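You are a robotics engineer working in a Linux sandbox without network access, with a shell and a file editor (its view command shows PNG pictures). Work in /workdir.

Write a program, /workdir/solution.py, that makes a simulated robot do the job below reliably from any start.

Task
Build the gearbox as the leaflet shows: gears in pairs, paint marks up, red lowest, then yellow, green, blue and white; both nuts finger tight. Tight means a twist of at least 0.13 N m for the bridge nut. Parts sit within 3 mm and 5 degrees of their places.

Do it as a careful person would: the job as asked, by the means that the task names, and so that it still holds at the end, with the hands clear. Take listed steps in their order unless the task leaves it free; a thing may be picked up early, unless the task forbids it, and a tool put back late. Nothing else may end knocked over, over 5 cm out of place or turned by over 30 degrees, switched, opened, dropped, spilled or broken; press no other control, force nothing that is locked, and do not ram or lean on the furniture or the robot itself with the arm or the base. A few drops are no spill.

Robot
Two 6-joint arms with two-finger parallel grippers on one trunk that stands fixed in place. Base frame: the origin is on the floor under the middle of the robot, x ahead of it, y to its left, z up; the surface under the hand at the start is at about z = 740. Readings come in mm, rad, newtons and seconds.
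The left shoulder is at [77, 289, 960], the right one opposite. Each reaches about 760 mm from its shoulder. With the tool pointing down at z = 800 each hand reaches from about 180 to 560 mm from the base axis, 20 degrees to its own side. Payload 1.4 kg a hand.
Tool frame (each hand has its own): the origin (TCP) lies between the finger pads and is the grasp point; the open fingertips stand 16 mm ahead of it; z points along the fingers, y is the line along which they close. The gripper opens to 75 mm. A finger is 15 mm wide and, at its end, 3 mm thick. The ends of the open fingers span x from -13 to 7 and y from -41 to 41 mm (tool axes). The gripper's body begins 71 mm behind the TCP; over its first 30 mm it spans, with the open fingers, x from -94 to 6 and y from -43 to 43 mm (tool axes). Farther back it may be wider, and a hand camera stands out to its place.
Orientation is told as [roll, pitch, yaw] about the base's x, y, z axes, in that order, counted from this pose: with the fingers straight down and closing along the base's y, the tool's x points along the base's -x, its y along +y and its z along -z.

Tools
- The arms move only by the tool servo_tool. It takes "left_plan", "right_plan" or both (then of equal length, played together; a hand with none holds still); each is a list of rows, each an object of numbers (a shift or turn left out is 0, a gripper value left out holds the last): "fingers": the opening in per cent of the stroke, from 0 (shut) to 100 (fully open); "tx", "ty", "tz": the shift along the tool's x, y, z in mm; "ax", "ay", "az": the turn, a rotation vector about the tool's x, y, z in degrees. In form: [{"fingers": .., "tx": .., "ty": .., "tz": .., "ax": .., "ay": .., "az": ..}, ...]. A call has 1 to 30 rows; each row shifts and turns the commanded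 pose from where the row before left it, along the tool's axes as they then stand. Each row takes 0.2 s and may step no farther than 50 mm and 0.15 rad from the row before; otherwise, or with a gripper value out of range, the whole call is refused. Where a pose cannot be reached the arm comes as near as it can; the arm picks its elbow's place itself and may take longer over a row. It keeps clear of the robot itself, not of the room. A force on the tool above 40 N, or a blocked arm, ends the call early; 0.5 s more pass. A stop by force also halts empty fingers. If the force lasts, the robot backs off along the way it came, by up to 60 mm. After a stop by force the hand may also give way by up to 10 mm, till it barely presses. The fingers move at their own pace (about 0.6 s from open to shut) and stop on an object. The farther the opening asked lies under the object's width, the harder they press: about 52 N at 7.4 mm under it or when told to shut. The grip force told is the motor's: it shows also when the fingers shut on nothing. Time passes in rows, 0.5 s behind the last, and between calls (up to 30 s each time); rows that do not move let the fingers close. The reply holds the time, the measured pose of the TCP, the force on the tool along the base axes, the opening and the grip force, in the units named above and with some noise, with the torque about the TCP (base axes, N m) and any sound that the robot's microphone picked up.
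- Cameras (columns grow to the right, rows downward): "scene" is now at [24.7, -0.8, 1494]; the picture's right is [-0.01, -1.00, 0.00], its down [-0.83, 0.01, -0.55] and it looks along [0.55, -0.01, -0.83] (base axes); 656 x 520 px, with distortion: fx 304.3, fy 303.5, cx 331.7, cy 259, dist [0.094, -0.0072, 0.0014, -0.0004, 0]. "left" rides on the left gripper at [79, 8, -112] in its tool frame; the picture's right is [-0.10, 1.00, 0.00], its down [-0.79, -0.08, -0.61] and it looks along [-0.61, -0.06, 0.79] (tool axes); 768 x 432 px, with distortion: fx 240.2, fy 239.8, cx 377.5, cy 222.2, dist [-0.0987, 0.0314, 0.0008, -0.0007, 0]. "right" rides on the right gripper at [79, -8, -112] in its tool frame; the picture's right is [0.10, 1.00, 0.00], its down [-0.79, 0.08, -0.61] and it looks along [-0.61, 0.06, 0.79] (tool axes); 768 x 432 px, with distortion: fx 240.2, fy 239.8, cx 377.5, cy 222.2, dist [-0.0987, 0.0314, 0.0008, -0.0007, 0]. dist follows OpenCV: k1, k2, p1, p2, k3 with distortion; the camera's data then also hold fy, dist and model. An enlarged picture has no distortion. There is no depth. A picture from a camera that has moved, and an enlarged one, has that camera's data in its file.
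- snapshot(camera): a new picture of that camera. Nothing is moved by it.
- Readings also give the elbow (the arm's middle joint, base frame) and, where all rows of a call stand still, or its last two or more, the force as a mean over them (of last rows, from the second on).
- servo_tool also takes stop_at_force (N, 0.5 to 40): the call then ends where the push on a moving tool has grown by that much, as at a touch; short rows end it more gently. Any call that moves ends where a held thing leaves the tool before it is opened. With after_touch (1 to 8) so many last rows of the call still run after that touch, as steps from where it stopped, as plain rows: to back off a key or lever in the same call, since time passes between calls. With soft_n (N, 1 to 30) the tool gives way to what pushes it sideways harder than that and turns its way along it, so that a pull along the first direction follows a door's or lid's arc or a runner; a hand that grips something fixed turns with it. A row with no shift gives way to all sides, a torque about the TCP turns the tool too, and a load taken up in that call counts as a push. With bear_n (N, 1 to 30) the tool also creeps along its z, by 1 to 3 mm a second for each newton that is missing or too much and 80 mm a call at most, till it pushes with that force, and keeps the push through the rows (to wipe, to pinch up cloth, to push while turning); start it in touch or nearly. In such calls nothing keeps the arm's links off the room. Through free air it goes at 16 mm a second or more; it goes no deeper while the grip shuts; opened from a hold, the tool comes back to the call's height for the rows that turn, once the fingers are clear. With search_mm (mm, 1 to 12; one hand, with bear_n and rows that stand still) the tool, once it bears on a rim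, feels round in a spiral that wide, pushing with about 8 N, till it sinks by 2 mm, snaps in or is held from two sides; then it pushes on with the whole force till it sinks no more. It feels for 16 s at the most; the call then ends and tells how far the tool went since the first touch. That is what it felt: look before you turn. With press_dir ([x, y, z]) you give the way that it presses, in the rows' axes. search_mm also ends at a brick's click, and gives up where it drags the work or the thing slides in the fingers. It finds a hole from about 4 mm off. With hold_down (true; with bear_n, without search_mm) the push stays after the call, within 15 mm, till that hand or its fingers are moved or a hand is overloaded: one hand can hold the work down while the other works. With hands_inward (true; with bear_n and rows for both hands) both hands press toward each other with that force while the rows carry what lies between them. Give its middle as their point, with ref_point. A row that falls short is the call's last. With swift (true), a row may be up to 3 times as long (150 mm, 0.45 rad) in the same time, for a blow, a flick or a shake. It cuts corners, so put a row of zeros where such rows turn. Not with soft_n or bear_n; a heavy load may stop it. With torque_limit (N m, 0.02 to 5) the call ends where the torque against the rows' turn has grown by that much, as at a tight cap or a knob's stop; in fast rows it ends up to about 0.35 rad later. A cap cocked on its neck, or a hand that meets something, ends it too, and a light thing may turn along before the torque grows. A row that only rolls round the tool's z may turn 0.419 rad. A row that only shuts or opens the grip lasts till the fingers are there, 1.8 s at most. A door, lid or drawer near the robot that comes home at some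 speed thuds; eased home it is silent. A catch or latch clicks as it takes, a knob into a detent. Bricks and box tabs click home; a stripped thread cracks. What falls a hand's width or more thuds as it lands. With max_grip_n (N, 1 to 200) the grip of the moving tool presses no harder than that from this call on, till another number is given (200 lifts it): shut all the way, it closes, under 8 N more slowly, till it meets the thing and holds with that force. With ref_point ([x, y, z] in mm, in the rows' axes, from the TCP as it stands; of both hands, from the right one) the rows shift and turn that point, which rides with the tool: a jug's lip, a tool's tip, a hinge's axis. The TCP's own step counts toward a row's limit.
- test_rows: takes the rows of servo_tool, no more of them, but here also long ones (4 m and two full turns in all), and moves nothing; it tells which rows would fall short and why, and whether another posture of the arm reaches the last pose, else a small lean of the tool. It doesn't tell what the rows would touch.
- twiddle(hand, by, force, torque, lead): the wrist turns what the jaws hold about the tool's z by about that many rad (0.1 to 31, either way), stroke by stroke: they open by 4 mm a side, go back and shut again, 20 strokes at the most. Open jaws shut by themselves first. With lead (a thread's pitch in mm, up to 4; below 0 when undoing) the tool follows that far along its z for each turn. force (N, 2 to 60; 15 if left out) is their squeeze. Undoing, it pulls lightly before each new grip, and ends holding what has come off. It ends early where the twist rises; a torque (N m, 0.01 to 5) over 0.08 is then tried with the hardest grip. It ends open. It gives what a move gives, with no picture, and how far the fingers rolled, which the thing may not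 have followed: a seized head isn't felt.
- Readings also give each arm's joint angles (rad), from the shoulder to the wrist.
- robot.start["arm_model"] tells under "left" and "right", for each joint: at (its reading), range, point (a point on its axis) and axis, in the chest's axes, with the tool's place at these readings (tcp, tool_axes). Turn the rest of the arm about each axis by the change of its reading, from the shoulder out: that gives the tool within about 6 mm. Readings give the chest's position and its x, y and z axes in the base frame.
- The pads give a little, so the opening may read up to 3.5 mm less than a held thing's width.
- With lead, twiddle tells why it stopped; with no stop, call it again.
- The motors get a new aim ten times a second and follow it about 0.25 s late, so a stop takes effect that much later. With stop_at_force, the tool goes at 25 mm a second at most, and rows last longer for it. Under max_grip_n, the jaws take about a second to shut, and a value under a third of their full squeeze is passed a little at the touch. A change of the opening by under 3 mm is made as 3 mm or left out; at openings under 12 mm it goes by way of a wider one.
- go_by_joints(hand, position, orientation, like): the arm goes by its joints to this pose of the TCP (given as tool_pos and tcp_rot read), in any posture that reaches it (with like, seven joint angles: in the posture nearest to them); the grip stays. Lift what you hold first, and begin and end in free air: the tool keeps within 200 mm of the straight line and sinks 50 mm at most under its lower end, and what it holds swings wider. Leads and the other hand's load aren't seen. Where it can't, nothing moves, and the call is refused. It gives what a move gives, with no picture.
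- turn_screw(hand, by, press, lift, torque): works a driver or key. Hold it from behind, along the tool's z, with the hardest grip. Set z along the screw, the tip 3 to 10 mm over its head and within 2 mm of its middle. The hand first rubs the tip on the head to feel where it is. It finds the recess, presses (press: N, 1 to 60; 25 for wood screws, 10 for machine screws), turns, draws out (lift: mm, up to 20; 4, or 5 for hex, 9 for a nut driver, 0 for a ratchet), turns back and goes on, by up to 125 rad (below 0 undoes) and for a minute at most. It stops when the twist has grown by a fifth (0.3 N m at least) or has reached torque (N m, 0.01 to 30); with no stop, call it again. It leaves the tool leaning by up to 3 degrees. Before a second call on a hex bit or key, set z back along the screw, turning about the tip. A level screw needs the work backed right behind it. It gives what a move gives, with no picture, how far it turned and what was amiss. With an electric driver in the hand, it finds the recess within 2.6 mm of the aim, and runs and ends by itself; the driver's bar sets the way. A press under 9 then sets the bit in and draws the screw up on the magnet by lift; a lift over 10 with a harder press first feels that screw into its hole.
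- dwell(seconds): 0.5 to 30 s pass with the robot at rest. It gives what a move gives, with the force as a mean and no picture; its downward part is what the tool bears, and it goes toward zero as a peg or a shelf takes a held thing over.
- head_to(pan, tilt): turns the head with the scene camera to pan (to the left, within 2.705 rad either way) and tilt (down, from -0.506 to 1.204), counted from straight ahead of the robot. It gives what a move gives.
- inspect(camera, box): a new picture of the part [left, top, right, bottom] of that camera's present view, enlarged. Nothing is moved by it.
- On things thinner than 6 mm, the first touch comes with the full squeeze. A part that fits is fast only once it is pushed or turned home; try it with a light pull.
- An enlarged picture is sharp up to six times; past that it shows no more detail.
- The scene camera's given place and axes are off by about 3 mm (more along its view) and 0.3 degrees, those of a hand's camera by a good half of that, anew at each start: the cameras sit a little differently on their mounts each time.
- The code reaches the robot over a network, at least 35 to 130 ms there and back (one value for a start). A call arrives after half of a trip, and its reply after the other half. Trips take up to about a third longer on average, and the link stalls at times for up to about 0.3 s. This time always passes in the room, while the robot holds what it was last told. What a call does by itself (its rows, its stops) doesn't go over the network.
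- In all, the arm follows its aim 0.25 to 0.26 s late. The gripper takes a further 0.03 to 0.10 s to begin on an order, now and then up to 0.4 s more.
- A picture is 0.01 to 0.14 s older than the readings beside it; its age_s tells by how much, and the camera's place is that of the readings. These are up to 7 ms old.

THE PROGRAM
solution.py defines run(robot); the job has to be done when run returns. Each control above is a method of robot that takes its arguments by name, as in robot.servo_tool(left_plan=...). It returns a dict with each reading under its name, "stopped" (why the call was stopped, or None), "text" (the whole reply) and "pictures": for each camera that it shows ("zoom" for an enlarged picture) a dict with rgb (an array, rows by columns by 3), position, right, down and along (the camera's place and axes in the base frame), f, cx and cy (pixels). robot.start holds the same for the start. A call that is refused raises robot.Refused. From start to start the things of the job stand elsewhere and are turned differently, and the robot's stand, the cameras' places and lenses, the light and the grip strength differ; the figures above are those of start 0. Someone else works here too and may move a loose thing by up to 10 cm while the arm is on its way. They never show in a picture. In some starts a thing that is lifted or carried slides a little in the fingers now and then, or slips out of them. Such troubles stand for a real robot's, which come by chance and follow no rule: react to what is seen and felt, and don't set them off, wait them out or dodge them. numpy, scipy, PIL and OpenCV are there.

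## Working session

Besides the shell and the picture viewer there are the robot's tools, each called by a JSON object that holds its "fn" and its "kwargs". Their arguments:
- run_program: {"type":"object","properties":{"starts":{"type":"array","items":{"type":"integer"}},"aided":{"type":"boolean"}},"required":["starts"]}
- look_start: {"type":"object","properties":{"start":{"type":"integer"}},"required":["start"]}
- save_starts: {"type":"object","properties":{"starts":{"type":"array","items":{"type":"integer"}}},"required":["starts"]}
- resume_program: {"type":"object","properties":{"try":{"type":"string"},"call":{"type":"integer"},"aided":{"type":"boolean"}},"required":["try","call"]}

Start 0 reads:
clock: 0.0
left_tool_pos: [313.5, 113.6, 991.8]
left_tcp_rot: [0.0, -0.003, -0.005]
left_ft_force: [0.0, -0.1, -0.4]
left_torque: [0.01, 0.0, 0.01]
left_finger_gap: 75.0
left_gripper_force: 0.0
left_joint angles: [0.56, 0.305, 0.0, 1.426, 1.408, 1.573, 0.557]
left_elbow: [144.0, 247.1, 1211.9]
right_tool_pos: [301.0, -142.3, 991.4]
right_tcp_rot: [0.007, 0.0, 0.003]
right_ft_force: [-0.7, -0.7, -0.1]
right_torque: [0.01, 0.0, -0.04]
right_finger_gap: 75.0
right_gripper_force: 0.0
right_joint angles: [0.503, 0.202, 0.0, 1.555, 1.381, 1.564, 0.499]
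right_elbow: [124.0, -265.1, 1219.0]
chest position: [0.0, 0.0, 960.0]
chest axes: [[1.0, -0.0002, 0.0], [0.0002, 1.0, 0.0], [0.0, 0.0, 1.0]]
head pan, tilt: [-0.012, 0.983]
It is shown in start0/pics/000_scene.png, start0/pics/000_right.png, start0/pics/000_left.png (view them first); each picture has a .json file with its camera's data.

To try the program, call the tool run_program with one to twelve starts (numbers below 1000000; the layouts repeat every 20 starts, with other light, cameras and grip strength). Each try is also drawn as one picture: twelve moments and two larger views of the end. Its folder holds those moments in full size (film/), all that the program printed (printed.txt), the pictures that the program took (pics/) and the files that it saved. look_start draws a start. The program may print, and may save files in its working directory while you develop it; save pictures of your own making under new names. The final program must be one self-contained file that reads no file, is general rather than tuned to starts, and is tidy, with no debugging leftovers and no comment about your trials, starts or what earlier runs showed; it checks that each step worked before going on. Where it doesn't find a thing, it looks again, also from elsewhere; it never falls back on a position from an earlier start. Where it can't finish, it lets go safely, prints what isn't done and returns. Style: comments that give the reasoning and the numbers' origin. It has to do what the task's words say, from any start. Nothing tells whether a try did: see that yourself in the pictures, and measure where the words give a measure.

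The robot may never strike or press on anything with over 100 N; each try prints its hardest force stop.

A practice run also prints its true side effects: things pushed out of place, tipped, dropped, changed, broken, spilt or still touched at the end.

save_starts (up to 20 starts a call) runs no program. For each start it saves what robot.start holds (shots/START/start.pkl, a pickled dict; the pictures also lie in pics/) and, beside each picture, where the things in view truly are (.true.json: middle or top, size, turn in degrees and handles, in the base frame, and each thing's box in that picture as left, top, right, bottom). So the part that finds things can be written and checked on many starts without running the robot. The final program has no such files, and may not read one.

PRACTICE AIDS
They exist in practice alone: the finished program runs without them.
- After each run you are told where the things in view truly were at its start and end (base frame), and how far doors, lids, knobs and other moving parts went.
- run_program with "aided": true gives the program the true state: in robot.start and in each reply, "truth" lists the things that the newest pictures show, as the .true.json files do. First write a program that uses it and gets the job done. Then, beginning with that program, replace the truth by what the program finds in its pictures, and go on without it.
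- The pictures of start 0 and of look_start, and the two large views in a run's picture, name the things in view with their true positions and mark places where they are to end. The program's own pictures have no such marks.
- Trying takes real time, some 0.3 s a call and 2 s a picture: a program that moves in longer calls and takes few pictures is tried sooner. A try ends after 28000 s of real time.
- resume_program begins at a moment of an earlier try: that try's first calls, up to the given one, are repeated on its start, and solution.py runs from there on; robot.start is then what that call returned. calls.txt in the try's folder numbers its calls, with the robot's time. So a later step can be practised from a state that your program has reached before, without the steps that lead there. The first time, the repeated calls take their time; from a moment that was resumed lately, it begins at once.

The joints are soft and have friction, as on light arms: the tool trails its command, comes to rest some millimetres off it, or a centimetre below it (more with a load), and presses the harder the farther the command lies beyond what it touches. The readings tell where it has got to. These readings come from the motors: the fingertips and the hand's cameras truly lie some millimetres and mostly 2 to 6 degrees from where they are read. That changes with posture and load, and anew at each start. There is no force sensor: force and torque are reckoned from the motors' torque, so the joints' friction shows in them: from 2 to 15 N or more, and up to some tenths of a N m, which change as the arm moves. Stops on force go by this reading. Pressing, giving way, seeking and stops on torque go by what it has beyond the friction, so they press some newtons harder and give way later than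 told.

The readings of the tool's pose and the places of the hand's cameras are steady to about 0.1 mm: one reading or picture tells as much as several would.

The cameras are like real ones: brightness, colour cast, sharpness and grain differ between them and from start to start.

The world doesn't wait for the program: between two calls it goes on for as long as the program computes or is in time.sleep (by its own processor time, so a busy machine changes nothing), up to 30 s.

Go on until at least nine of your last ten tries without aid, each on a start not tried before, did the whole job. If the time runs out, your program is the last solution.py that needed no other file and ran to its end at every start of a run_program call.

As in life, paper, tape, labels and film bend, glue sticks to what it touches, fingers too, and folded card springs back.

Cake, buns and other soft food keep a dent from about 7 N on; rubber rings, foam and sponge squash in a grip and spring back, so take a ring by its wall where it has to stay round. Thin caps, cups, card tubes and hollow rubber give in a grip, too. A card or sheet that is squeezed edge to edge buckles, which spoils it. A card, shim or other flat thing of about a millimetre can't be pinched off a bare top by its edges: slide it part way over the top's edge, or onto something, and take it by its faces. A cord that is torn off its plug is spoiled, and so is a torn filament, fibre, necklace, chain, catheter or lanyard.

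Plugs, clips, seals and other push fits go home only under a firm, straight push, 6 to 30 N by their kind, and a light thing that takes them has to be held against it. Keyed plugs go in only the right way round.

```bash
cd /workdir; ls -laR . | head -50; cat start0/pics/*.json; nproc; free -g; python3 -c "import cv2, numpy, scipy; print(cv2.__version__, numpy.__version__, scipy.__version__)"
```

```text
.:
total 16
drwxr-xr-x  4 agent agent 4096 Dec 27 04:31 .
drwxr-xr-x 22 root  root  4096 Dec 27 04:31 ..
drwxr-xr-x  2 agent agent 4096 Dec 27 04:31 pics
drwxr-xr-x  3 agent agent 4096 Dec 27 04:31 start0

./pics:
total 8
drwxr-xr-x 2 agent agent 4096 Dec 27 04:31 .
drwxr-xr-x 4 agent agent 4096 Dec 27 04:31 ..

./start0:
total 12
drwxr-xr-x 3 agent agent 4096 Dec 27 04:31 .
drwxr-xr-x 4 agent agent 4096 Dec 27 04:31 ..
drwxr-xr-x 2 agent agent 4096 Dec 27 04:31 pics

./start0/pics:
total 1440
drwxr-xr-x 2 agent agent   4096 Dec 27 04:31 .
drwxr-xr-x 3 agent agent   4096 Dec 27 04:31 ..
-rw-r--r-- 1 agent agent    274 Jan  1  1970 000_left.json
-rw-r--r-- 1 agent agent 468236 Jan  1  1970 000_left.png
-rw-r--r-- 1 agent agent    276 Jan  1  1970 000_right.json
-rw-r--r-- 1 agent agent 522142 Jan  1  1970 000_right.png
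-rw-r--r-- 1 agent agent    273 Jan  1  1970 000_scene.json
-rw-r--r-- 1 agent agent 455896 Jan  1  1970 000_scene.png
{"position": [234.5, 122.3, 1103.4], "right": [0.102, 0.9948, 0.0025], "down": [0.7843, -0.082, 0.6148], "along": [0.6119, -0.0608, -0.7887], "f": 240.2, "cx": 377.5, "cy": 222.2, "fy": 239.8, "dist": [-0.0987, 0.0314, 0.0008, -0.0007, 0], "model": "radial", "age_s": 0.112}{"position": [222.2, -151.2, 1103.2], "right": [-0.1012, 0.9948, 0.0094], "down": [0.7868, 0.0743, 0.6126], "along": [0.6088, 0.0694, -0.7903], "f": 240.2, "cx": 377.5, "cy": 222.2, "fy": 239.8, "dist": [-0.0987, 0.0314, 0.0008, -0.0007, 0], "model": "radial", "age_s": 0.119}{"position": [24.7, -0.8, 1494.0], "right": [-0.0116, -0.9999, 0.0], "down": [-0.8322, 0.0096, -0.5545], "along": [0.5544, -0.0064, -0.8322], "f": 304.3, "cx": 331.7, "cy": 259.0, "fy": 303.5, "dist": [0.094, -0.0072, 0.0014, -0.0004, 0], "model": "radial", "age_s": 0.096}2
               total        used        free      shared  buff/cache   available
Mem:               3           0           3           0           0           3
Swap:              0           0           0
4.12.0 2.3.5 1.16.1
```

View /workdir/start0/pics/000_scene.png

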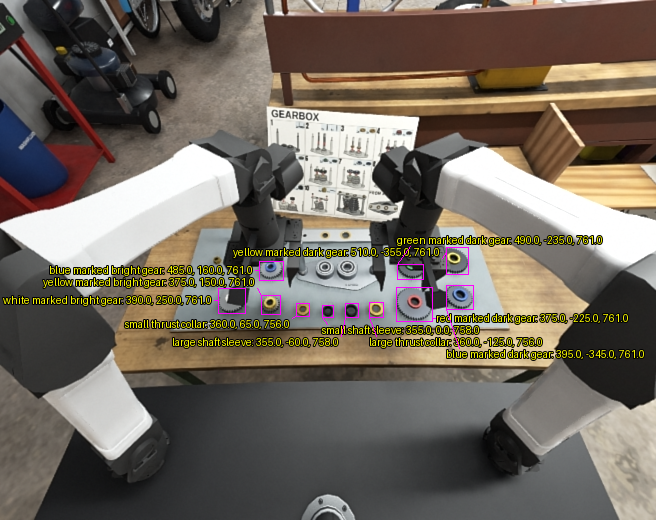

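View /workdir/start0/pics/000_right.png

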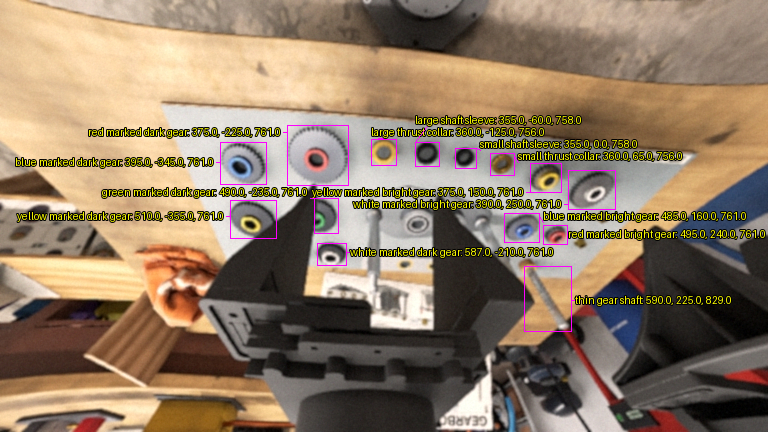

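View /workdir/start0/pics/000_left.png

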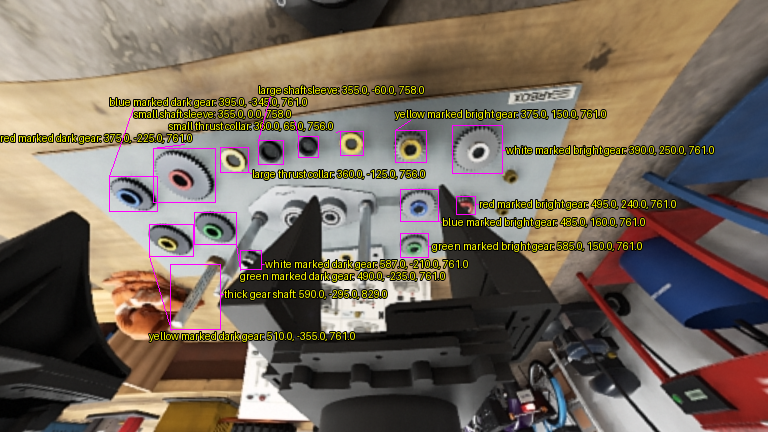

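{"fn": "save_starts", "kwargs": {"starts": [0,1,2,3,4,5,6,7,8,9,10,11,12,13,14,15,16,17,18,19]}}

```text
shots/0: start.pkl, pics/000_scene.true.json, pics/000_right.true.json, pics/000_left.true.json
shots/1: start.pkl, pics/000_scene.true.json, pics/000_right.true.json, pics/000_left.true.json
shots/2: start.pkl, pics/000_scene.true.json, pics/000_right.true.json, pics/000_left.true.json
shots/3: start.pkl, pics/000_scene.true.json, pics/000_right.true.json, pics/000_left.true.json
shots/4: start.pkl, pics/000_scene.true.json, pics/000_right.true.json, pics/000_left.true.json
shots/5: start.pkl, pics/000_scene.true.json, pics/000_right.true.json, pics/000_left.true.json
shots/6: start.pkl, pics/000_scene.true.json, pics/000_right.true.json, pics/000_left.true.json
shots/7: start.pkl, pics/000_scene.true.json, pics/000_right.true.json, pics/000_left.true.json
shots/8: start.pkl, pics/000_scene.true.json, pics/000_right.true.json, pics/000_left.true.json
shots/9: start.pkl, pics/000_scene.true.json, pics/000_right.true.json, pics/000_left.true.json
shots/10: start.pkl, pics/000_scene.true.json, pics/000_right.true.json, pics/000_left.true.json
shots/11: start.pkl, pics/000_scene.true.json, pics/000_right.true.json, pics/000_left.true.json
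shots/12: start.pkl, pics/000_scene.true.json, pics/000_right.true.json, pics/000_left.true.json
shots/13: start.pkl, pics/000_scene.true.json, pics/000_right.true.json, pics/000_left.true.json
shots/14: start.pkl, pics/000_scene.true.json, pics/000_right.true.json, pics/000_left.true.json
shots/15: start.pkl, pics/000_scene.true.json, pics/000_right.true.json, pics/000_left.true.json
shots/16: start.pkl, pics/000_scene.true.json, pics/000_right.true.json, pics/000_left.true.json
shots/17: start.pkl, pics/000_scene.true.json, pics/000_right.true.json, pics/000_left.true.json
shots/18: start.pkl, pics/000_scene.true.json, pics/000_right.true.json, pics/000_left.true.json
shots/19: start.pkl, pics/000_scene.true.json, pics/000_right.true.json, pics/000_left.true.json
```

{"fn": "look_start", "kwargs": {"start": 1}}

```text
clock: 0.0
left_tool_pos: [274.8, 451.6, 989.8]
left_tcp_rot: [0.016, 0.002, 0.004]
left_ft_force: [0.1, -0.3, 0.1]
left_torque: [0.01, 0.03, 0.02]
left_finger_gap: 75.1
left_gripper_force: 0.0
left_joint angles: [-0.524, 0.099, 0.0, 1.682, 1.353, 1.585, -0.52]
left_elbow: [100.0, 323.0, 1223.0]
right_tool_pos: [292.5, -155.4, 991.1]
right_tcp_rot: [0.002, 0.011, 0.005]
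right_ft_force: [0.0, -0.7, 0.1]
right_torque: [0.02, -0.01, 0.01]
right_finger_gap: 75.1
right_gripper_force: 0.0
right_joint angles: [0.478, 0.161, 0.0, 1.609, 1.379, 1.564, 0.473]
right_elbow: [114.8, -271.0, 1221.0]
chest position: [0.1, 0.0, 959.8]
chest axes: [[1.0, -0.0002, 0.0], [0.0002, 1.0, 0.0], [0.0, 0.0, 1.0]]
head pan, tilt: [-0.037, 0.991]
pictures: runs/002_start1/pics/000_scene.png, runs/002_start1/pics/000_right.png, runs/002_start1/pics/000_left.png
```

```bash
cd /workdir; ls shots/0 shots/0/pics; cat shots/0/pics/000_scene.true.json; echo; cat shots/0/pics/000_left.true.json; python3 -c "
import pickle
d=pickle.load(open('shots/0/start.pkl','rb'))
for k,v in d.items():
    if k!='pictures': print(k, v)
print({k:{a:(b if a!='rgb' else b.shape) for a,b in v.items()} for k,v in d['pictures'].items()})
"
```

```text
shots/0:
pics
start.pkl

shots/0/pics:
000_left.json
000_left.png
000_left.true.json
000_right.json
000_right.png
000_right.true.json
000_scene.json
000_scene.png
000_scene.true.json
{"time_s": 0.0, "things": [{"name": "thin gear shaft", "centre": [590.0, 225.0, 829.0], "size": [17.0, 17.0, 155.0], "yaw": -90.0, "tilt": 0, "foot_top_z": [752.0, 907.0]}, {"name": "small thrust collar", "centre": [360.0, 65.0, 756.0], "size": [33.0, 33.0, 8.0], "yaw": -90.0, "tilt": 0, "foot_top_z": [752.0, 760.0], "box": [296, 303, 309, 316]}, {"name": "red marked bright gear", "centre": [495.0, 240.0, 761.0], "size": [34.0, 34.0, 19.0], "yaw": -90.0, "tilt": 0, "foot_top_z": [752.0, 771.0]}, {"name": "yellow marked bright gear", "centre": [375.0, 150.0, 761.0], "size": [42.0, 42.0, 19.0], "yaw": -90.0, "tilt": 0, "foot_top_z": [752.0, 771.0], "box": [261, 295, 280, 314]}, {"name": "green marked bright gear", "centre": [585.0, 150.0, 761.0], "size": [50.0, 50.0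, 19.0], "yaw": -90.0, "tilt": 0, "foot_top_z": [752.0, 771.0]}, {"name": "blue marked bright gear", "centre": [485.0, 160.0, 761.0], "size": [58.0, 58.0, 19.0], "yaw": -90.0, "tilt": 0, "foot_top_z": [752.0, 771.0], "box": [259, 261, 283, 280]}, {"name": "white marked bright gear", "centre": [390.0, 250.0, 761.0], "size": [66.0, 66.0, 19.0], "yaw": -90.0, "tilt": 0, "foot_top_z": [752.0, 771.0], "box": [218, 288, 245, 313]}, {"name": "small shaft sleeve", "centre": [355.0, 0.0, 758.0], "size": [28.0, 28.0, 12.0], "yaw": -90.0, "tilt": 0, "foot_top_z": [752.0, 764.0], "box": [322, 305, 333, 317]}, {"name": "thick gear shaft", "centre": [590.0, -295.0, 829.0], "size": [22.0, 22.0, 155.0], "yaw": -90.0, "tilt": 0, "foot_top_z": [752.0, 907.0]}, {"name": "large thrust collar", "centre": [360.0, -125.0, 756.0], "size": [38.0, 38.0, 8.0], "yaw": -90.0, "tilt": 0, "foot_top_z": [752.0, 760.0], "box": [369, 302, 383, 317]}, {"name": "red marked dark gear", "centre": [375.0, -225.0, 761.0], "size": [86.0, 86.0, 19.0], "yaw": -90.0, "tilt": 0, "foot_top_z": [752.0, 771.0], "box": [396, 287, 432, 321]}, {"name": "yellow marked dark gear", "centre": [510.0, -355.0, 761.0], "size": [78.0, 78.0, 19.0], "yaw": -90.0, "tilt": 0, "foot_top_z": [752.0, 771.0], "box": [446, 247, 468, 274]}, {"name": "green marked dark gear", "centre": [490.0, -235.0, 761.0], "size": [70.0, 70.0, 19.0], "yaw": -90.0, "tilt": 0, "foot_top_z": [752.0, 771.0], "box": [397, 264, 423, 279]}, {"name": "blue marked dark gear", "centre": [395.0, -345.0, 761.0], "size": [62.0, 62.0, 19.0], "yaw": -90.0, "tilt": 0, "foot_top_z": [752.0, 771.0], "box": [446, 285, 473, 309]}, {"name": "white marked dark gear", "centre": [587.0, -210.0, 761.0], "size": [54.0, 54.0, 19.0], "yaw": -90.0, "tilt": 0, "foot_top_z": [752.0,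 771.0]}, {"name": "large shaft sleeve", "centre": [355.0, -60.0, 758.0], "size": [33.0, 33.0, 12.0], "yaw": -90.0, "tilt": 0, "foot_top_z": [752.0, 764.0], "box": [345, 303, 358, 317]}]}
{"time_s": 0.0, "things": [{"name": "thin gear shaft", "centre": [590.0, 225.0, 829.0], "size": [17.0, 17.0, 155.0], "yaw": -90.0, "tilt": 0, "foot_top_z": [752.0, 907.0]}, {"name": "small thrust collar", "centre": [360.0, 65.0, 756.0], "size": [33.0, 33.0, 8.0], "yaw": -90.0, "tilt": 0, "foot_top_z": [752.0, 760.0], "box": [340, 131, 363, 155]}, {"name": "red marked bright gear", "centre": [495.0, 240.0, 761.0], "size": [34.0, 34.0, 19.0], "yaw": -90.0, "tilt": 0, "foot_top_z": [752.0, 771.0], "box": [456, 196, 475, 214]}, {"name": "yellow marked bright gear", "centre": [375.0, 150.0, 761.0], "size": [42.0, 42.0, 19.0], "yaw": -90.0, "tilt": 0, "foot_top_z": [752.0, 771.0], "box": [395, 130, 426, 162]}, {"name": "green marked bright gear", "centre": [585.0, 150.0, 761.0], "size": [50.0, 50.0, 19.0], "yaw": -90.0, "tilt": 0, "foot_top_z": [752.0, 771.0], "box": [400, 233, 428, 257]}, {"name": "blue marked bright gear", "centre": [485.0, 160.0, 761.0], "size": [58.0, 58.0, 19.0], "yaw": -90.0, "tilt": 0, "foot_top_z": [752.0, 771.0], "box": [400, 189, 438, 221]}, {"name": "white marked bright gear", "centre": [390.0, 250.0, 761.0], "size": [66.0, 66.0, 19.0], "yaw": -90.0, "tilt": 0, "foot_top_z": [752.0, 771.0], "box": [452, 125, 502, 173]}, {"name": "small shaft sleeve", "centre": [355.0, 0.0, 758.0], "size": [28.0, 28.0, 12.0], "yaw": -90.0, "tilt": 0, "foot_top_z": [752.0, 764.0], "box": [298, 136, 318, 157]}, {"name": "thick gear shaft", "centre": [590.0, -295.0, 829.0], "size": [22.0, 22.0, 155.0], "yaw": -90.0, "tilt": 0, "foot_top_z": [752.0, 907.0], "box": [170, 264, 220, 329]},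 {"name": "large thrust collar", "centre": [360.0, -125.0, 756.0], "size": [38.0, 38.0, 8.0], "yaw": -90.0, "tilt": 0, "foot_top_z": [752.0, 760.0], "box": [220, 147, 248, 172]}, {"name": "red marked dark gear", "centre": [375.0, -225.0, 761.0], "size": [86.0, 86.0, 19.0], "yaw": -90.0, "tilt": 0, "foot_top_z": [752.0, 771.0], "box": [153, 148, 215, 202]}, {"name": "yellow marked dark gear", "centre": [510.0, -355.0, 761.0], "size": [78.0, 78.0, 19.0], "yaw": -90.0, "tilt": 0, "foot_top_z": [752.0, 771.0], "box": [149, 224, 193, 256]}, {"name": "green marked dark gear", "centre": [490.0, -235.0, 761.0], "size": [70.0, 70.0, 19.0], "yaw": -90.0, "tilt": 0, "foot_top_z": [752.0, 771.0], "box": [194, 212, 236, 244]}, {"name": "blue marked dark gear", "centre": [395.0, -345.0, 761.0], "size": [62.0, 62.0, 19.0], "yaw": -90.0, "tilt": 0, "foot_top_z": [752.0, 771.0], "box": [109, 176, 157, 211]}, {"name": "white marked dark gear", "centre": [587.0, -210.0, 761.0], "size": [54.0, 54.0, 19.0], "yaw": -90.0, "tilt": 0, "foot_top_z": [752.0, 771.0], "box": [240, 250, 261, 269]}, {"name": "large shaft sleeve", "centre": [355.0, -60.0, 758.0], "size": [33.0, 33.0, 12.0], "yaw": -90.0, "tilt": 0, "foot_top_z": [752.0, 764.0], "box": [258, 140, 283, 164]}]}stopped None
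text clock: 0.0
left_tool_pos: [313.5, 113.6, 991.8]
left_tcp_rot: [0.0, -0.003, -0.005]
left_ft_force: [0.0, -0.1, -0.4]
left_torque: [0.01, 0.0, 0.01]
left_finger_gap: 75.0
left_gripper_force: 0.0
left_joint angles: [0.56, 0.305, 0.0, 1.426, 1.408, 1.573, 0.557]
left_elbow: [144.0, 247.1, 1211.9]
right_tool_pos: [301.0, -142.3, 991.4]
right_tcp_rot: [0.007, 0.0, 0.003]
right_ft_force: [-0.7, -0.7, -0.1]
right_torque: [0.01, 0.0, -0.04]
right_finger_gap: 75.0
right_gripper_force: 0.0
right_joint angles: [0.503, 0.202, 0.0, 1.555, 1.381, 1.564, 0.499]
right_elbow: [124.0, -265.1, 1219.0]
chest position: [0.0, 0.0, 960.0]
chest axes: [[1.0, -0.0002, 0.0], [0.0002, 1.0, 0.0], [0.0, 0.0, 1.0]]
head pan, tilt: [-0.012, 0.983]
clock 0.0
left_tool_pos [313.5, 113.6, 991.8]
left_tcp_rot [0.0, -0.003, -0.005]
left_ft_force [0.0, -0.1, -0.4]
left_torque [0.01, 0.0, 0.01]
left_finger_gap 75.0
left_gripper_force 0.0
left_joint angles [0.56, 0.305, 0.0, 1.426, 1.408, 1.573, 0.557]
left_elbow [144.0, 247.1, 1211.9]
right_tool_pos [301.0, -142.3, 991.4]
right_tcp_rot [0.007, 0.0, 0.003]
right_ft_force [-0.7, -0.7, -0.1]
right_torque [0.01, 0.0, -0.04]
right_finger_gap 75.0
right_gripper_force 0.0
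right_joint angles [0.503, 0.202, 0.0, 1.555, 1.381, 1.564, 0.499]
right_elbow [124.0, -265.1, 1219.0]
chest position [0.0, 0.0, 960.0]
chest axes [[1.0, -0.0002, 0.0], [0.0002, 1.0, 0.0], [0.0, 0.0, 1.0]]
head pan, tilt [-0.012, 0.983]
arm_model {'left': {'at': [0.56112, 0.30508, 0.0, 1.42524, 1.40883, 1.57272, 0.55676], 'range': [[-2.58309, 3.01942], [-1.53589, 2.05949], [0.0, 0.0], [0.03491, 3.05433], [-1.53589, 1.53589], [0.03491, 3.10669], [-2.05949, 2.05949]], 'point': [[60.0, 300.0, -40.9], [76.9, 289.3, 0.0], [76.9, 289.3, 0.0], [144.1, 247.1, 251.8], [356.9, 113.4, 272.1], [390.5, 92.3, 198.2], [357.2, 113.3, 162.8]], 'axis': [[0.0, 0.0, -1.0], [0.5321, 0.8467, 0.0], [0.0, 0.0, 0.0], [0.5321, 0.8467, 0.0], [0.5321, 0.8467, 0.0], [0.8467, -0.5321, 0.0025], [-0.0031, -0.0003, 1.0]], 'slides': [False, False, False, False, False, False, False], 'tcp': [313.6, 113.5, 31.7], 'tool_axes': [[-1.0, 0.0043, -0.0031], [0.0043, 1.0, 0.0003], [0.0031, 0.0003, -1.0]]}, 'right': {'at': [0.50283, 0.20316, 0.0, 1.55561, 1.37986, 1.56416, 0.49864], 'range': [[-2.58309, 3.01942], [-1.53589, 2.05949], [0.0, 0.0], [0.03491, 3.05433], [-1.53589, 1.53589], [0.03491, 3.10669], [-2.05949, 2.05949]], 'point': [[60.0, -300.0, -40.9], [77.5, -290.3, 0.0], [77.5, -290.3, 0.0], [124.2, -264.7, 258.6], [344.9, -143.3, 271.7], [379.7, -124.2, 197.8], [345.1, -142.9, 162.4]], 'axis': [[0.0, 0.0, 1.0], [-0.4819, 0.8762, 0.0], [0.0, 0.0, 0.0], [-0.4819, 0.8762, 0.0], [-0.4819, 0.8762, 0.0], [-0.8762, -0.4819, -0.0029], [-0.0007, 0.0072, -1.0]], 'slides': [False, False, False, False, False, False, False], 'tcp': [301.0, -142.2, 31.4], 'tool_axes': [[-1.0, -0.0042, 0.0006], [-0.0042, 1.0, 0.0072], [-0.0007, 0.0072, -1.0]]}}
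{'scene': {'position': array([ 2.470e+01, -8.000e-01,  1.494e+03]), 'right': array([-0.0116, -0.9999,  0.    ]), 'down': array([-0.8322,  0.0096, -0.5545]), 'along': array([ 0.5544, -0.0064, -0.8322]), 'f': 304.3, 'cx': 331.7, 'cy': 259.0, 'fy': 303.5, 'dist': array([ 0.094 , -0.0072,  0.0014, -0.0004,  0.    ]), 'model': 'radial', 'age_s': 0.096, 'rgb': (520, 656, 3)}, 'right': {'position': array([ 222.2, -151.2, 1103.2]), 'right': array([-0.1012,  0.9948,  0.0094]), 'down': array([0.7868, 0.0743, 0.6126]), 'along': array([ 0.6088,  0.0694, -0.7903]), 'f': 240.2, 'cx': 377.5, 'cy': 222.2, 'fy': 239.8, 'dist': array([-0.0987,  0.0314,  0.0008, -0.0007,  0.    ]), 'model': 'radial', 'age_s': 0.119, 'rgb': (432, 768, 3)}, 'left': {'position': array([ 234.5,  122.3, 1103.4]), 'right': array([0.102 , 0.9948, 0.0025]), 'down': array([ 0.7843, -0.082 ,  0.6148]), 'along': array([ 0.6119, -0.0608, -0.7887]), 'f': 240.2, 'cx': 377.5, 'cy': 222.2, 'fy': 239.8, 'dist': array([-0.0987,  0.0314,  0.0008, -0.0007,  0.    ]), 'model': 'radial', 'age_s': 0.112, 'rgb': (432, 768, 3)}}
```

View /workdir/runs/002_start1/pics/000_scene.png

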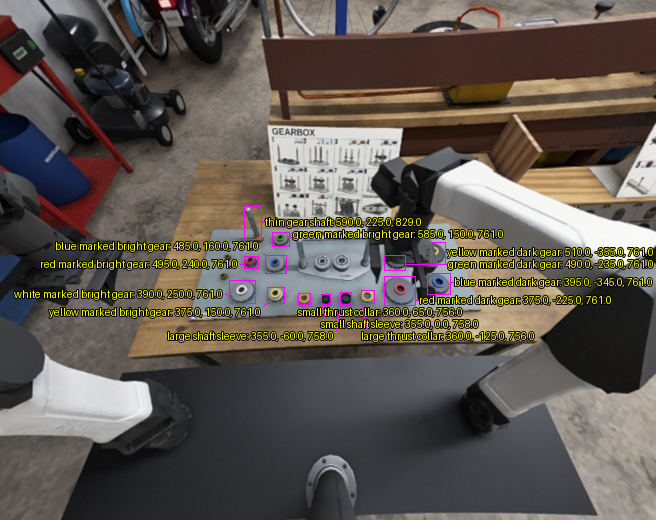

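```bash
cd /workdir; python3 -c "
import json,pickle
for s in range(20):
    d=json.load(open(f'shots/{s}/pics/000_scene.true.json'))
    st=pickle.load(open(f'shots/{s}/start.pkl','rb'))
    print(s, st['left_tool_pos'], st['right_tool_pos'], st['head pan, tilt'], st['chest position'])
    print('   ', ' | '.join(t['name'].replace('marked ','').replace(' gear','')+' '+str([round(x) for x in t['centre']])+' '+str(t['yaw']) for t in d['things']))
"
```

```text
0 [313.5, 113.6, 991.8] [301.0, -142.3, 991.4] [-0.012, 0.983] [0.0, 0.0, 960.0]
    thin shaft [590, 225, 829] -90.0 | small thrust collar [360, 65, 756] -90.0 | red bright [495, 240, 761] -90.0 | yellow bright [375, 150, 761] -90.0 | green bright [585, 150, 761] -90.0 | blue bright [485, 160, 761] -90.0 | white bright [390, 250, 761] -90.0 | small shaft sleeve [355, 0, 758] -90.0 | thick shaft [590, -295, 829] -90.0 | large thrust collar [360, -125, 756] -90.0 | red dark [375, -225, 761] -90.0 | yellow dark [510, -355, 761] -90.0 | green dark [490, -235, 761] -90.0 | blue dark [395, -345, 761] -90.0 | white dark [587, -210, 761] -90.0 | large shaft sleeve [355, -60, 758] -90.0
1 [274.8, 451.6, 989.8] [292.5, -155.4, 991.1] [-0.037, 0.991] [0.1, 0.0, 959.8]
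    thin shaft [590, 225, 829] -90.0 | small thrust collar [360, 65, 756] -90.0 | red bright [495, 240, 761] -90.0 | yellow bright [375, 150, 761] -90.0 | green bright [585, 150, 761] -90.0 | blue bright [485, 160, 761] -90.0 | white bright [390, 250, 761] -90.0 | small shaft sleeve [355, 0, 758] -90.0 | thick shaft [590, -295, 829] -90.0 | large thrust collar [360, -125, 756] -90.0 | red dark [375, -225, 761] -90.0 | yellow dark [510, -355, 761] -90.0 | green dark [490, -235, 761] -90.0 | blue dark [395, -345, 761] -90.0 | white dark [587, -210, 761] -90.0 | large shaft sleeve [355, -60, 758] -90.0
2 [264.0, 67.0, 1023.4] [292.3, -159.5, 1026.6] [-0.01, 0.99] [-0.1, -0.1, 960.1]
    thin shaft [590, 225, 829] -90.0 | small thrust collar [360, 65, 756] -90.0 | red bright [495, 240, 761] -90.0 | yellow bright [375, 150, 761] -90.0 | green bright [585, 150, 761] -90.0 | blue bright [485, 160, 761] -90.0 | white bright [390, 250, 761] -90.0 | small shaft sleeve [355, 0, 758] -90.0 | thick shaft [590, -295, 829] -90.0 | large thrust collar [360, -125, 756] -90.0 | red dark [375, -225, 761] -90.0 | yellow dark [510, -355, 761] -90.0 | green dark [490, -235, 761] -90.0 | blue dark [395, -345, 761] -90.0 | white dark [587, -210, 761] -90.0 | large shaft sleeve [355, -60, 758] -90.0
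3 [273.3, 446.7, 990.4] [304.7, -132.1, 991.3] [-0.127, 1.063] [-0.1, 0.1, 960.1]
    thin shaft [590, 225, 829] -90.0 | small thrust collar [360, 65, 756] -90.0 | red bright [495, 240, 761] -90.0 | yellow bright [375, 150, 761] -90.0 | green bright [585, 150, 761] -90.0 | blue bright [485, 160, 761] -90.0 | white bright [390, 250, 761] -90.0 | small shaft sleeve [355, 0, 758] -90.0 | thick shaft [590, -295, 829] -90.0 | large thrust collar [360, -125, 756] -90.0 | red dark [375, -225, 761] -90.0 | yellow dark [510, -355, 761] -90.0 | green dark [490, -235, 761] -90.0 | blue dark [395, -345, 761] -90.0 | white dark [587, -210, 761] -90.0 | large shaft sleeve [355, -60, 758] -90.0
4 [272.7, 448.0, 988.6] [287.0, -171.2, 992.3] [0.03, 0.997] [0.0, 0.1, 960.1]
    thin shaft [590, 225, 829] -90.0 | small thrust collar [360, 65, 756] -90.0 | red bright [495, 240, 761] -90.0 | yellow bright [375, 150, 761] -90.0 | green bright [585, 150, 761] -90.0 | blue bright [485, 160, 761] -90.0 | white bright [390, 250, 761] -90.0 | small shaft sleeve [355, 0, 758] -90.0 | thick shaft [590, -295, 829] -90.0 | large thrust collar [360, -125, 756] -90.0 | red dark [375, -225, 761] -90.0 | yellow dark [510, -355, 761] -90.0 | green dark [490, -235, 761] -90.0 | blue dark [395, -345, 761] -90.0 | white dark [587, -210, 761] -90.0 | large shaft sleeve [355, -60, 758] -90.0
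5 [250.7, 106.7, 1028.5] [288.3, -168.0, 991.5] [-0.133, 0.967] [-0.1, -0.1, 960.0]
    thin shaft [590, 225, 829] -90.0 | small thrust collar [360, 65, 756] -90.0 | red bright [495, 240, 761] -90.0 | yellow bright [375, 150, 761] -90.0 | green bright [585, 150, 761] -90.0 | blue bright [485, 160, 761] -90.0 | white bright [390, 250, 761] -90.0 | small shaft sleeve [355, 0, 758] -90.0 | thick shaft [590, -295, 829] -90.0 | large thrust collar [360, -125, 756] -90.0 | red dark [375, -225, 761] -90.0 | yellow dark [510, -355, 761] -90.0 | green dark [490, -235, 761] -90.0 | blue dark [395, -345, 761] -90.0 | white dark [587, -210, 761] -90.0 | large shaft sleeve [355, -60, 758] -90.0
6 [248.5, 111.0, 1031.0] [290.5, -161.9, 1023.8] [-0.087, 0.979] [-0.2, 0.0, 959.9]
    thin shaft [590, 225, 829] -90.0 | small thrust collar [360, 65, 756] -90.0 | red bright [495, 240, 761] -90.0 | yellow bright [375, 150, 761] -90.0 | green bright [585, 150, 761] -90.0 | blue bright [485, 160, 761] -90.0 | white bright [390, 250, 761] -90.0 | small shaft sleeve [355, 0, 758] -90.0 | thick shaft [590, -295, 829] -90.0 | large thrust collar [360, -125, 756] -90.0 | red dark [375, -225, 761] -90.0 | yellow dark [510, -355, 761] -90.0 | green dark [490, -235, 761] -90.0 | blue dark [395, -345, 761] -90.0 | white dark [587, -210, 761] -90.0 | large shaft sleeve [355, -60, 758] -90.0
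7 [274.6, 451.7, 989.9] [283.8, -175.9, 991.3] [0.099, 0.89] [0.1, -0.0, 960.0]
    thin shaft [590, 225, 829] -90.0 | small thrust collar [360, 65, 756] -90.0 | red bright [495, 240, 761] -90.0 | yellow bright [375, 150, 761] -90.0 | green bright [585, 150, 761] -90.0 | blue bright [485, 160, 761] -90.0 | white bright [390, 250, 761] -90.0 | small shaft sleeve [355, 0, 758] -90.0 | thick shaft [590, -295, 829] -90.0 | large thrust collar [360, -125, 756] -90.0 | red dark [375, -225, 761] -90.0 | yellow dark [510, -355, 761] -90.0 | green dark [490, -235, 761] -90.0 | blue dark [395, -345, 761] -90.0 | white dark [587, -210, 761] -90.0 | large shaft sleeve [355, -60, 758] -90.0
8 [314.4, 107.6, 991.9] [297.3, -152.7, 991.7] [-0.073, 0.974] [-0.0, 0.1, 959.9]
    thin shaft [590, 225, 829] -90.0 | small thrust collar [360, 65, 756] -90.0 | red bright [495, 240, 761] -90.0 | yellow bright [375, 150, 761] -90.0 | green bright [585, 150, 761] -90.0 | blue bright [485, 160, 761] -90.0 | white bright [390, 250, 761] -90.0 | small shaft sleeve [355, 0, 758] -90.0 | thick shaft [590, -295, 829] -90.0 | large thrust collar [360, -125, 756] -90.0 | red dark [375, -225, 761] -90.0 | yellow dark [510, -355, 761] -90.0 | green dark [490, -235, 761] -90.0 | blue dark [395, -345, 761] -90.0 | white dark [587, -210, 761] -90.0 | large shaft sleeve [355, -60, 758] -90.0
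9 [271.1, 447.7, 989.1] [333.0, -211.3, 991.5] [0.096, 0.89] [0.3, 0.1, 959.8]
    thin shaft [590, 225, 829] -90.0 | small thrust collar [360, 65, 756] -90.0 | red bright [495, 240, 761] -90.0 | yellow bright [375, 150, 761] -90.0 | green bright [585, 150, 761] -90.0 | blue bright [485, 160, 761] -90.0 | white bright [390, 250, 761] -90.0 | small shaft sleeve [355, 0, 758] -90.0 | thick shaft [590, -295, 829] -90.0 | large thrust collar [360, -125, 756] -90.0 | red dark [375, -225, 761] -90.0 | yellow dark [510, -355, 761] -90.0 | green dark [490, -235, 761] -90.0 | blue dark [395, -345, 761] -90.0 | white dark [587, -210, 761] -90.0 | large shaft sleeve [355, -60, 758] -90.0
10 [273.1, 448.7, 988.5] [295.1, -154.4, 991.6] [-0.089, 0.97] [0.1, 0.0, 960.0]
    thin shaft [590, 225, 829] -90.0 | small thrust collar [360, 65, 756] -90.0 | red bright [495, 240, 761] -90.0 | yellow bright [375, 150, 761] -90.0 | green bright [585, 150, 761] -90.0 | blue bright [485, 160, 761] -90.0 | white bright [390, 250, 761] -90.0 | small shaft sleeve [355, 0, 758] -90.0 | thick shaft [590, -295, 829] -90.0 | large thrust collar [360, -125, 756] -90.0 | red dark [375, -225, 761] -90.0 | yellow dark [510, -355, 761] -90.0 | green dark [490, -235, 761] -90.0 | blue dark [395, -345, 761] -90.0 | white dark [587, -210, 761] -90.0 | large shaft sleeve [355, -60, 758] -90.0
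11 [274.4, 451.1, 990.1] [250.6, -473.6, 1032.2] [-0.288, 1.033] [-0.0, 0.0, 960.0]
    thin shaft [590, 225, 829] -90.0 | small thrust collar [360, 65, 756] -90.0 | red bright [495, 240, 761] -90.0 | yellow bright [375, 150, 761] -90.0 | green bright [585, 150, 761] -90.0 | blue bright [485, 160, 761] -90.0 | white bright [390, 250, 761] -90.0 | small shaft sleeve [355, 0, 758] -90.0 | thick shaft [590, -295, 829] -90.0 | large thrust collar [360, -125, 756] -90.0 | red dark [375, -225, 761] -90.0 | yellow dark [510, -355, 761] -90.0 | green dark [490, -235, 761] -90.0 | blue dark [395, -345, 761] -90.0 | white dark [587, -210, 761] -90.0 | large shaft sleeve [355, -60, 758] -90.0
12 [313.3, 118.9, 991.2] [289.7, -165.6, 992.1] [-0.012, 0.995] [0.1, 0.1, 959.9]
    thin shaft [590, 225, 829] -90.0 | small thrust collar [360, 65, 756] -90.0 | red bright [495, 240, 761] -90.0 | yellow bright [375, 150, 761] -90.0 | green bright [585, 150, 761] -90.0 | blue bright [485, 160, 761] -90.0 | white bright [390, 250, 761] -90.0 | small shaft sleeve [355, 0, 758] -90.0 | thick shaft [590, -295, 829] -90.0 | large thrust collar [360, -125, 756] -90.0 | red dark [375, -225, 761] -90.0 | yellow dark [510, -355, 761] -90.0 | green dark [490, -235, 761] -90.0 | blue dark [395, -345, 761] -90.0 | white dark [587, -210, 761] -90.0 | large shaft sleeve [355, -60, 758] -90.0
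13 [272.3, 447.4, 988.3] [295.6, -150.4, 1028.8] [-0.187, 0.937] [-0.2, -0.1, 960.0]
    thin shaft [590, 225, 829] -90.0 | small thrust collar [360, 65, 756] -90.0 | red bright [495, 240, 761] -90.0 | yellow bright [375, 150, 761] -90.0 | green bright [585, 150, 761] -90.0 | blue bright [485, 160, 761] -90.0 | white bright [390, 250, 761] -90.0 | small shaft sleeve [355, 0, 758] -90.0 | thick shaft [590, -295, 829] -90.0 | large thrust collar [360, -125, 756] -90.0 | red dark [375, -225, 761] -90.0 | yellow dark [510, -355, 761] -90.0 | green dark [490, -235, 761] -90.0 | blue dark [395, -345, 761] -90.0 | white dark [587, -210, 761] -90.0 | large shaft sleeve [355, -60, 758] -90.0
14 [272.2, 447.3, 989.5] [331.4, -212.2, 991.6] [-0.127, 1.042] [-0.2, 0.2, 960.0]
    thin shaft [590, 225, 829] -90.0 | small thrust collar [360, 65, 756] -90.0 | red bright [495, 240, 761] -90.0 | yellow bright [375, 150, 761] -90.0 | green bright [585, 150, 761] -90.0 | blue bright [485, 160, 761] -90.0 | white bright [390, 250, 761] -90.0 | small shaft sleeve [355, 0, 758] -90.0 | thick shaft [590, -295, 829] -90.0 | large thrust collar [360, -125, 756] -90.0 | red dark [375, -225, 761] -90.0 | yellow dark [510, -355, 761] -90.0 | green dark [490, -235, 761] -90.0 | blue dark [395, -345, 761] -90.0 | white dark [587, -210, 761] -90.0 | large shaft sleeve [355, -60, 758] -90.0
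15 [274.9, 451.7, 989.8] [293.3, -158.4, 991.6] [0.044, 0.956] [0.0, -0.0, 960.2]
    thin shaft [590, 225, 829] -90.0 | small thrust collar [360, 65, 756] -90.0 | red bright [495, 240, 761] -90.0 | yellow bright [375, 150, 761] -90.0 | green bright [585, 150, 761] -90.0 | blue bright [485, 160, 761] -90.0 | white bright [390, 250, 761] -90.0 | small shaft sleeve [355, 0, 758] -90.0 | thick shaft [590, -295, 829] -90.0 | large thrust collar [360, -125, 756] -90.0 | red dark [375, -225, 761] -90.0 | yellow dark [510, -355, 761] -90.0 | green dark [490, -235, 761] -90.0 | blue dark [395, -345, 761] -90.0 | white dark [587, -210, 761] -90.0 | large shaft sleeve [355, -60, 758] -90.0
16 [273.7, 449.6, 989.9] [293.0, -158.4, 991.6] [-0.265, 0.918] [-0.1, 0.1, 959.9]
    thin shaft [590, 225, 829] -90.0 | small thrust collar [360, 65, 756] -90.0 | red bright [495, 240, 761] -90.0 | yellow bright [375, 150, 761] -90.0 | green bright [585, 150, 761] -90.0 | blue bright [485, 160, 761] -90.0 | white bright [390, 250, 761] -90.0 | small shaft sleeve [355, 0, 758] -90.0 | thick shaft [590, -295, 829] -90.0 | large thrust collar [360, -125, 756] -90.0 | red dark [375, -225, 761] -90.0 | yellow dark [510, -355, 761] -90.0 | green dark [490, -235, 761] -90.0 | blue dark [395, -345, 761] -90.0 | white dark [587, -210, 761] -90.0 | large shaft sleeve [355, -60, 758] -90.0
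17 [306.5, 128.6, 991.7] [253.2, -476.6, 1029.8] [-0.047, 0.997] [-0.0, -0.0, 960.0]
    thin shaft [590, 225, 829] -90.0 | small thrust collar [360, 65, 756] -90.0 | red bright [495, 240, 761] -90.0 | yellow bright [375, 150, 761] -90.0 | green bright [585, 150, 761] -90.0 | blue bright [485, 160, 761] -90.0 | white bright [390, 250, 761] -90.0 | small shaft sleeve [355, 0, 758] -90.0 | thick shaft [590, -295, 829] -90.0 | large thrust collar [360, -125, 756] -90.0 | red dark [375, -225, 761] -90.0 | yellow dark [510, -355, 761] -90.0 | green dark [490, -235, 761] -90.0 | blue dark [395, -345, 761] -90.0 | white dark [587, -210, 761] -90.0 | large shaft sleeve [355, -60, 758] -90.0
18 [273.1, 450.5, 989.5] [253.7, -477.6, 1021.0] [-0.14, 0.89] [-0.1, -0.0, 960.0]
    thin shaft [590, 225, 829] -90.0 | small thrust collar [360, 65, 756] -90.0 | red bright [495, 240, 761] -90.0 | yellow bright [375, 150, 761] -90.0 | green bright [585, 150, 761] -90.0 | blue bright [485, 160, 761] -90.0 | white bright [390, 250, 761] -90.0 | small shaft sleeve [355, 0, 758] -90.0 | thick shaft [590, -295, 829] -90.0 | large thrust collar [360, -125, 756] -90.0 | red dark [375, -225, 761] -90.0 | yellow dark [510, -355, 761] -90.0 | green dark [490, -235, 761] -90.0 | blue dark [395, -345, 761] -90.0 | white dark [587, -210, 761] -90.0 | large shaft sleeve [355, -60, 758] -90.0
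19 [264.0, 66.5, 992.4] [291.9, -159.7, 991.1] [-0.127, 0.969] [-0.1, 0.1, 960.0]
    thin shaft [590, 225, 829] -90.0 | small thrust collar [360, 65, 756] -90.0 | red bright [495, 240, 761] -90.0 | yellow bright [375, 150, 761] -90.0 | green bright [585, 150, 761] -90.0 | blue bright [485, 160, 761] -90.0 | white bright [390, 250, 761] -90.0 | small shaft sleeve [355, 0, 758] -90.0 | thick shaft [590, -295, 829] -90.0 | large thrust collar [360, -125, 756] -90.0 | red dark [375, -225, 761] -90.0 | yellow dark [510, -355, 761] -90.0 | green dark [490, -235, 761] -90.0 | blue dark [395, -345, 761] -90.0 | white dark [587, -210, 761] -90.0 | large shaft sleeve [355, -60, 758] -90.0
```

```bash
cd /workdir; python3 -c "
from PIL import Image
ims=[Image.open(f'shots/{s}/pics/000_scene.png').crop((130,80,530,380)) for s in range(20)]
W=Image.new('RGB',(2000,1200))
for i,im in enumerate(ims): W.paste(im,((i%5)*400,(i//5)*300))
W.save('pics/all_scene.png')
"
```

```text
(no output)
```

View /workdir/pics/all_scene.png

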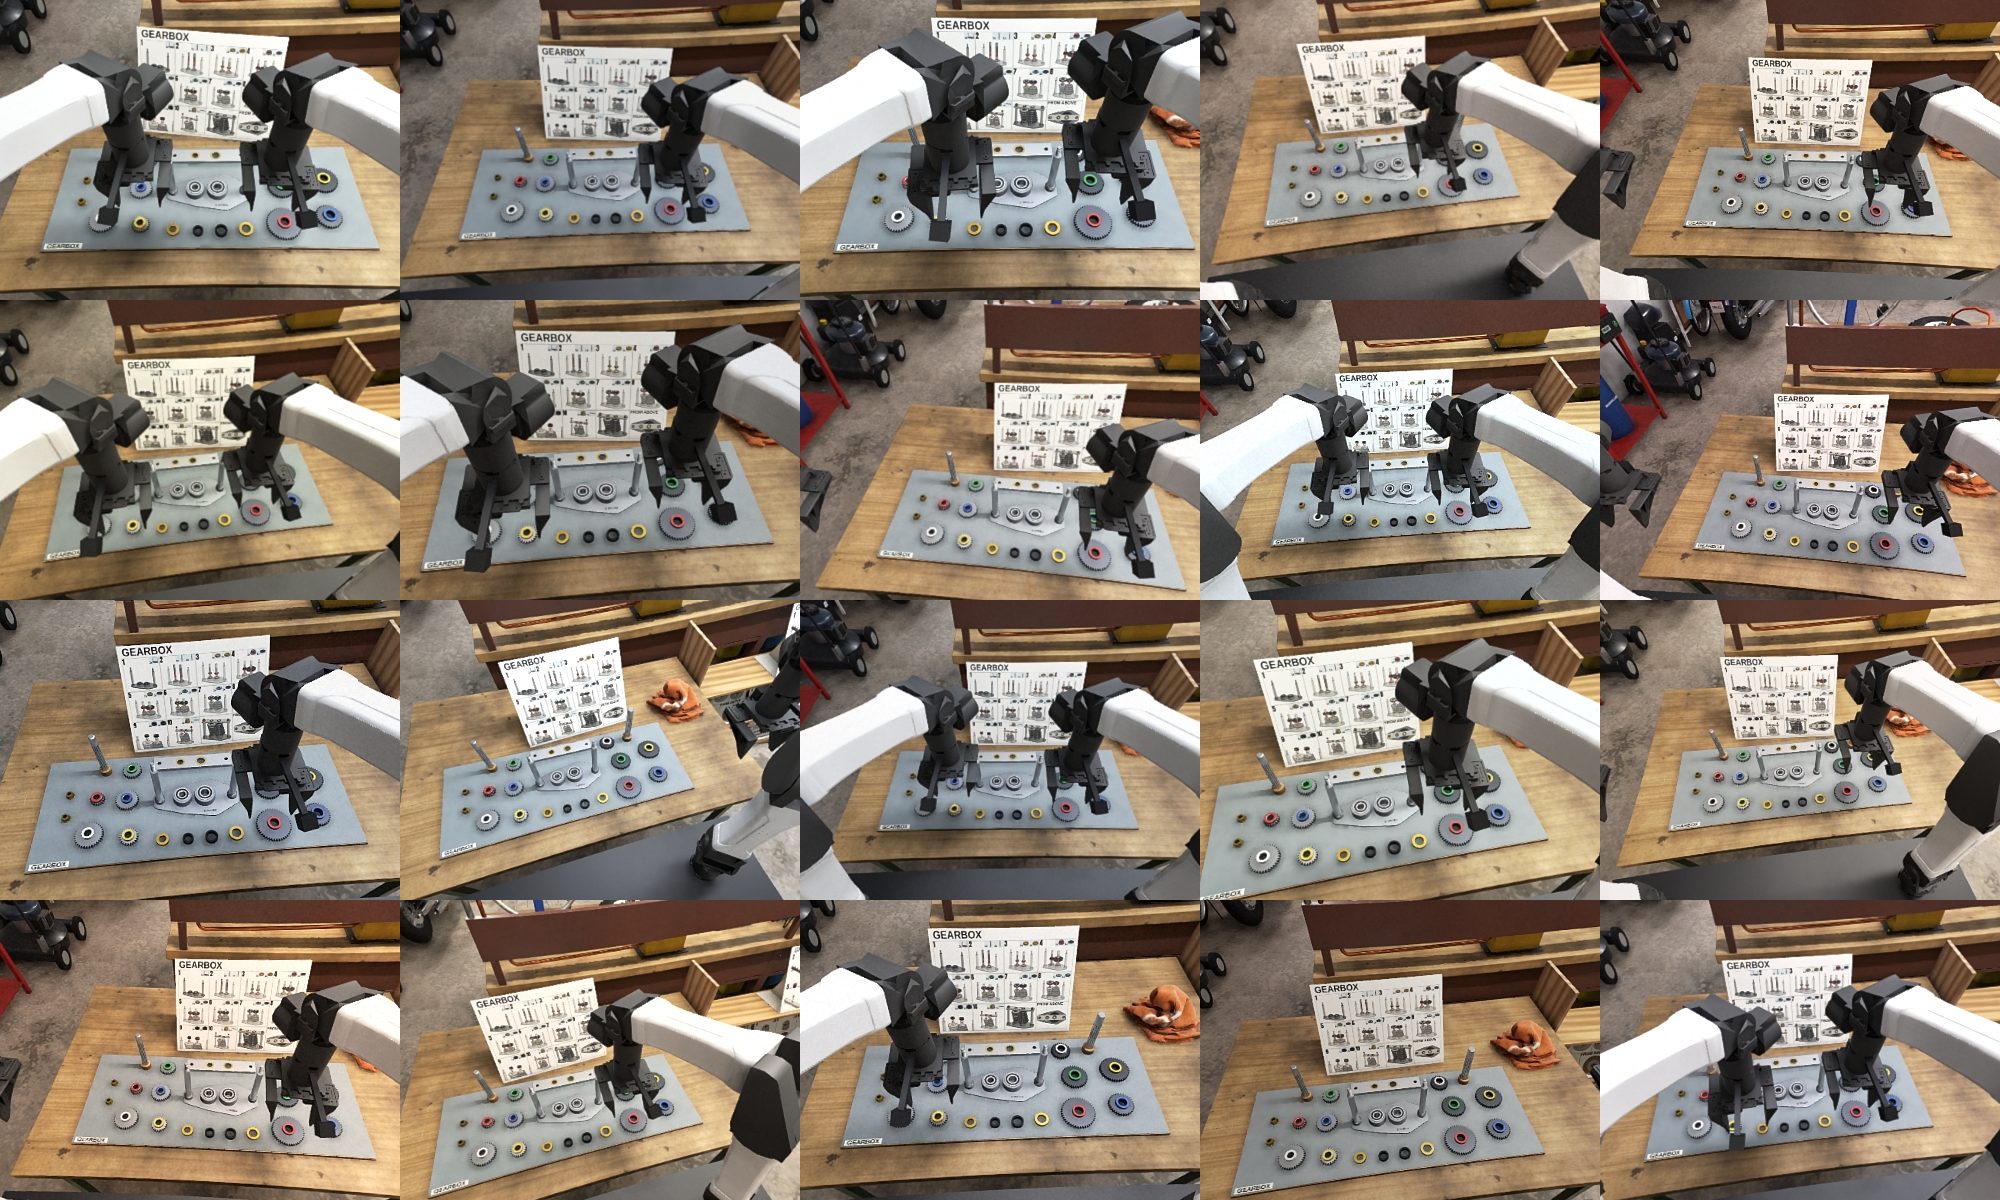

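```bash
cd /workdir; cat > solution.py <<'EOF'
import numpy as np, cv2
def proj(cam, P):
    d=np.asarray(P,float)-cam['position']
    x=d@cam['right']/(d@cam['along']); y=d@cam['down']/(d@cam['along'])
    k1,k2,p1,p2,k3=cam['dist']; r2=x*x+y*y; f=1+k1*r2+k2*r2*r2
    return np.array([cam['f']*x*f+cam['cx'], cam['fy']*y*f+cam['cy']])
def run(robot):
    cam=robot.start['pictures']['scene']
    def zoom(P,w,h):
        c=proj(cam,P)
        r=robot.inspect(camera='scene', box=[int(c[0]-w/2),int(c[1]-h/2),int(c[0]+w/2),int(c[1]+h/2)])
        z=r['pictures']['zoom']
        print(P,c,{k:(v if k!='rgb' else v.shape) for k,v in z.items()}, r.keys())
        print(r['text'])
    zoom([700,-30,880],150,120)
    for y in (50,-30,-110):
        for z in (930,850):
            zoom([700,y,z],64,52)
    zoom([480,-30,780],130,110)
    zoom([480,-30,760],64,52)
    zoom([580,-30,760],100,60)
    zoom([480,240,760],130,130)
    zoom([480,-280,760],130,130)
    zoom([360,-30,760],110,60)
    zoom([590,225,820],60,70)
    zoom([590,-295,820],60,70)
EOF
```

```text
(no output)
```

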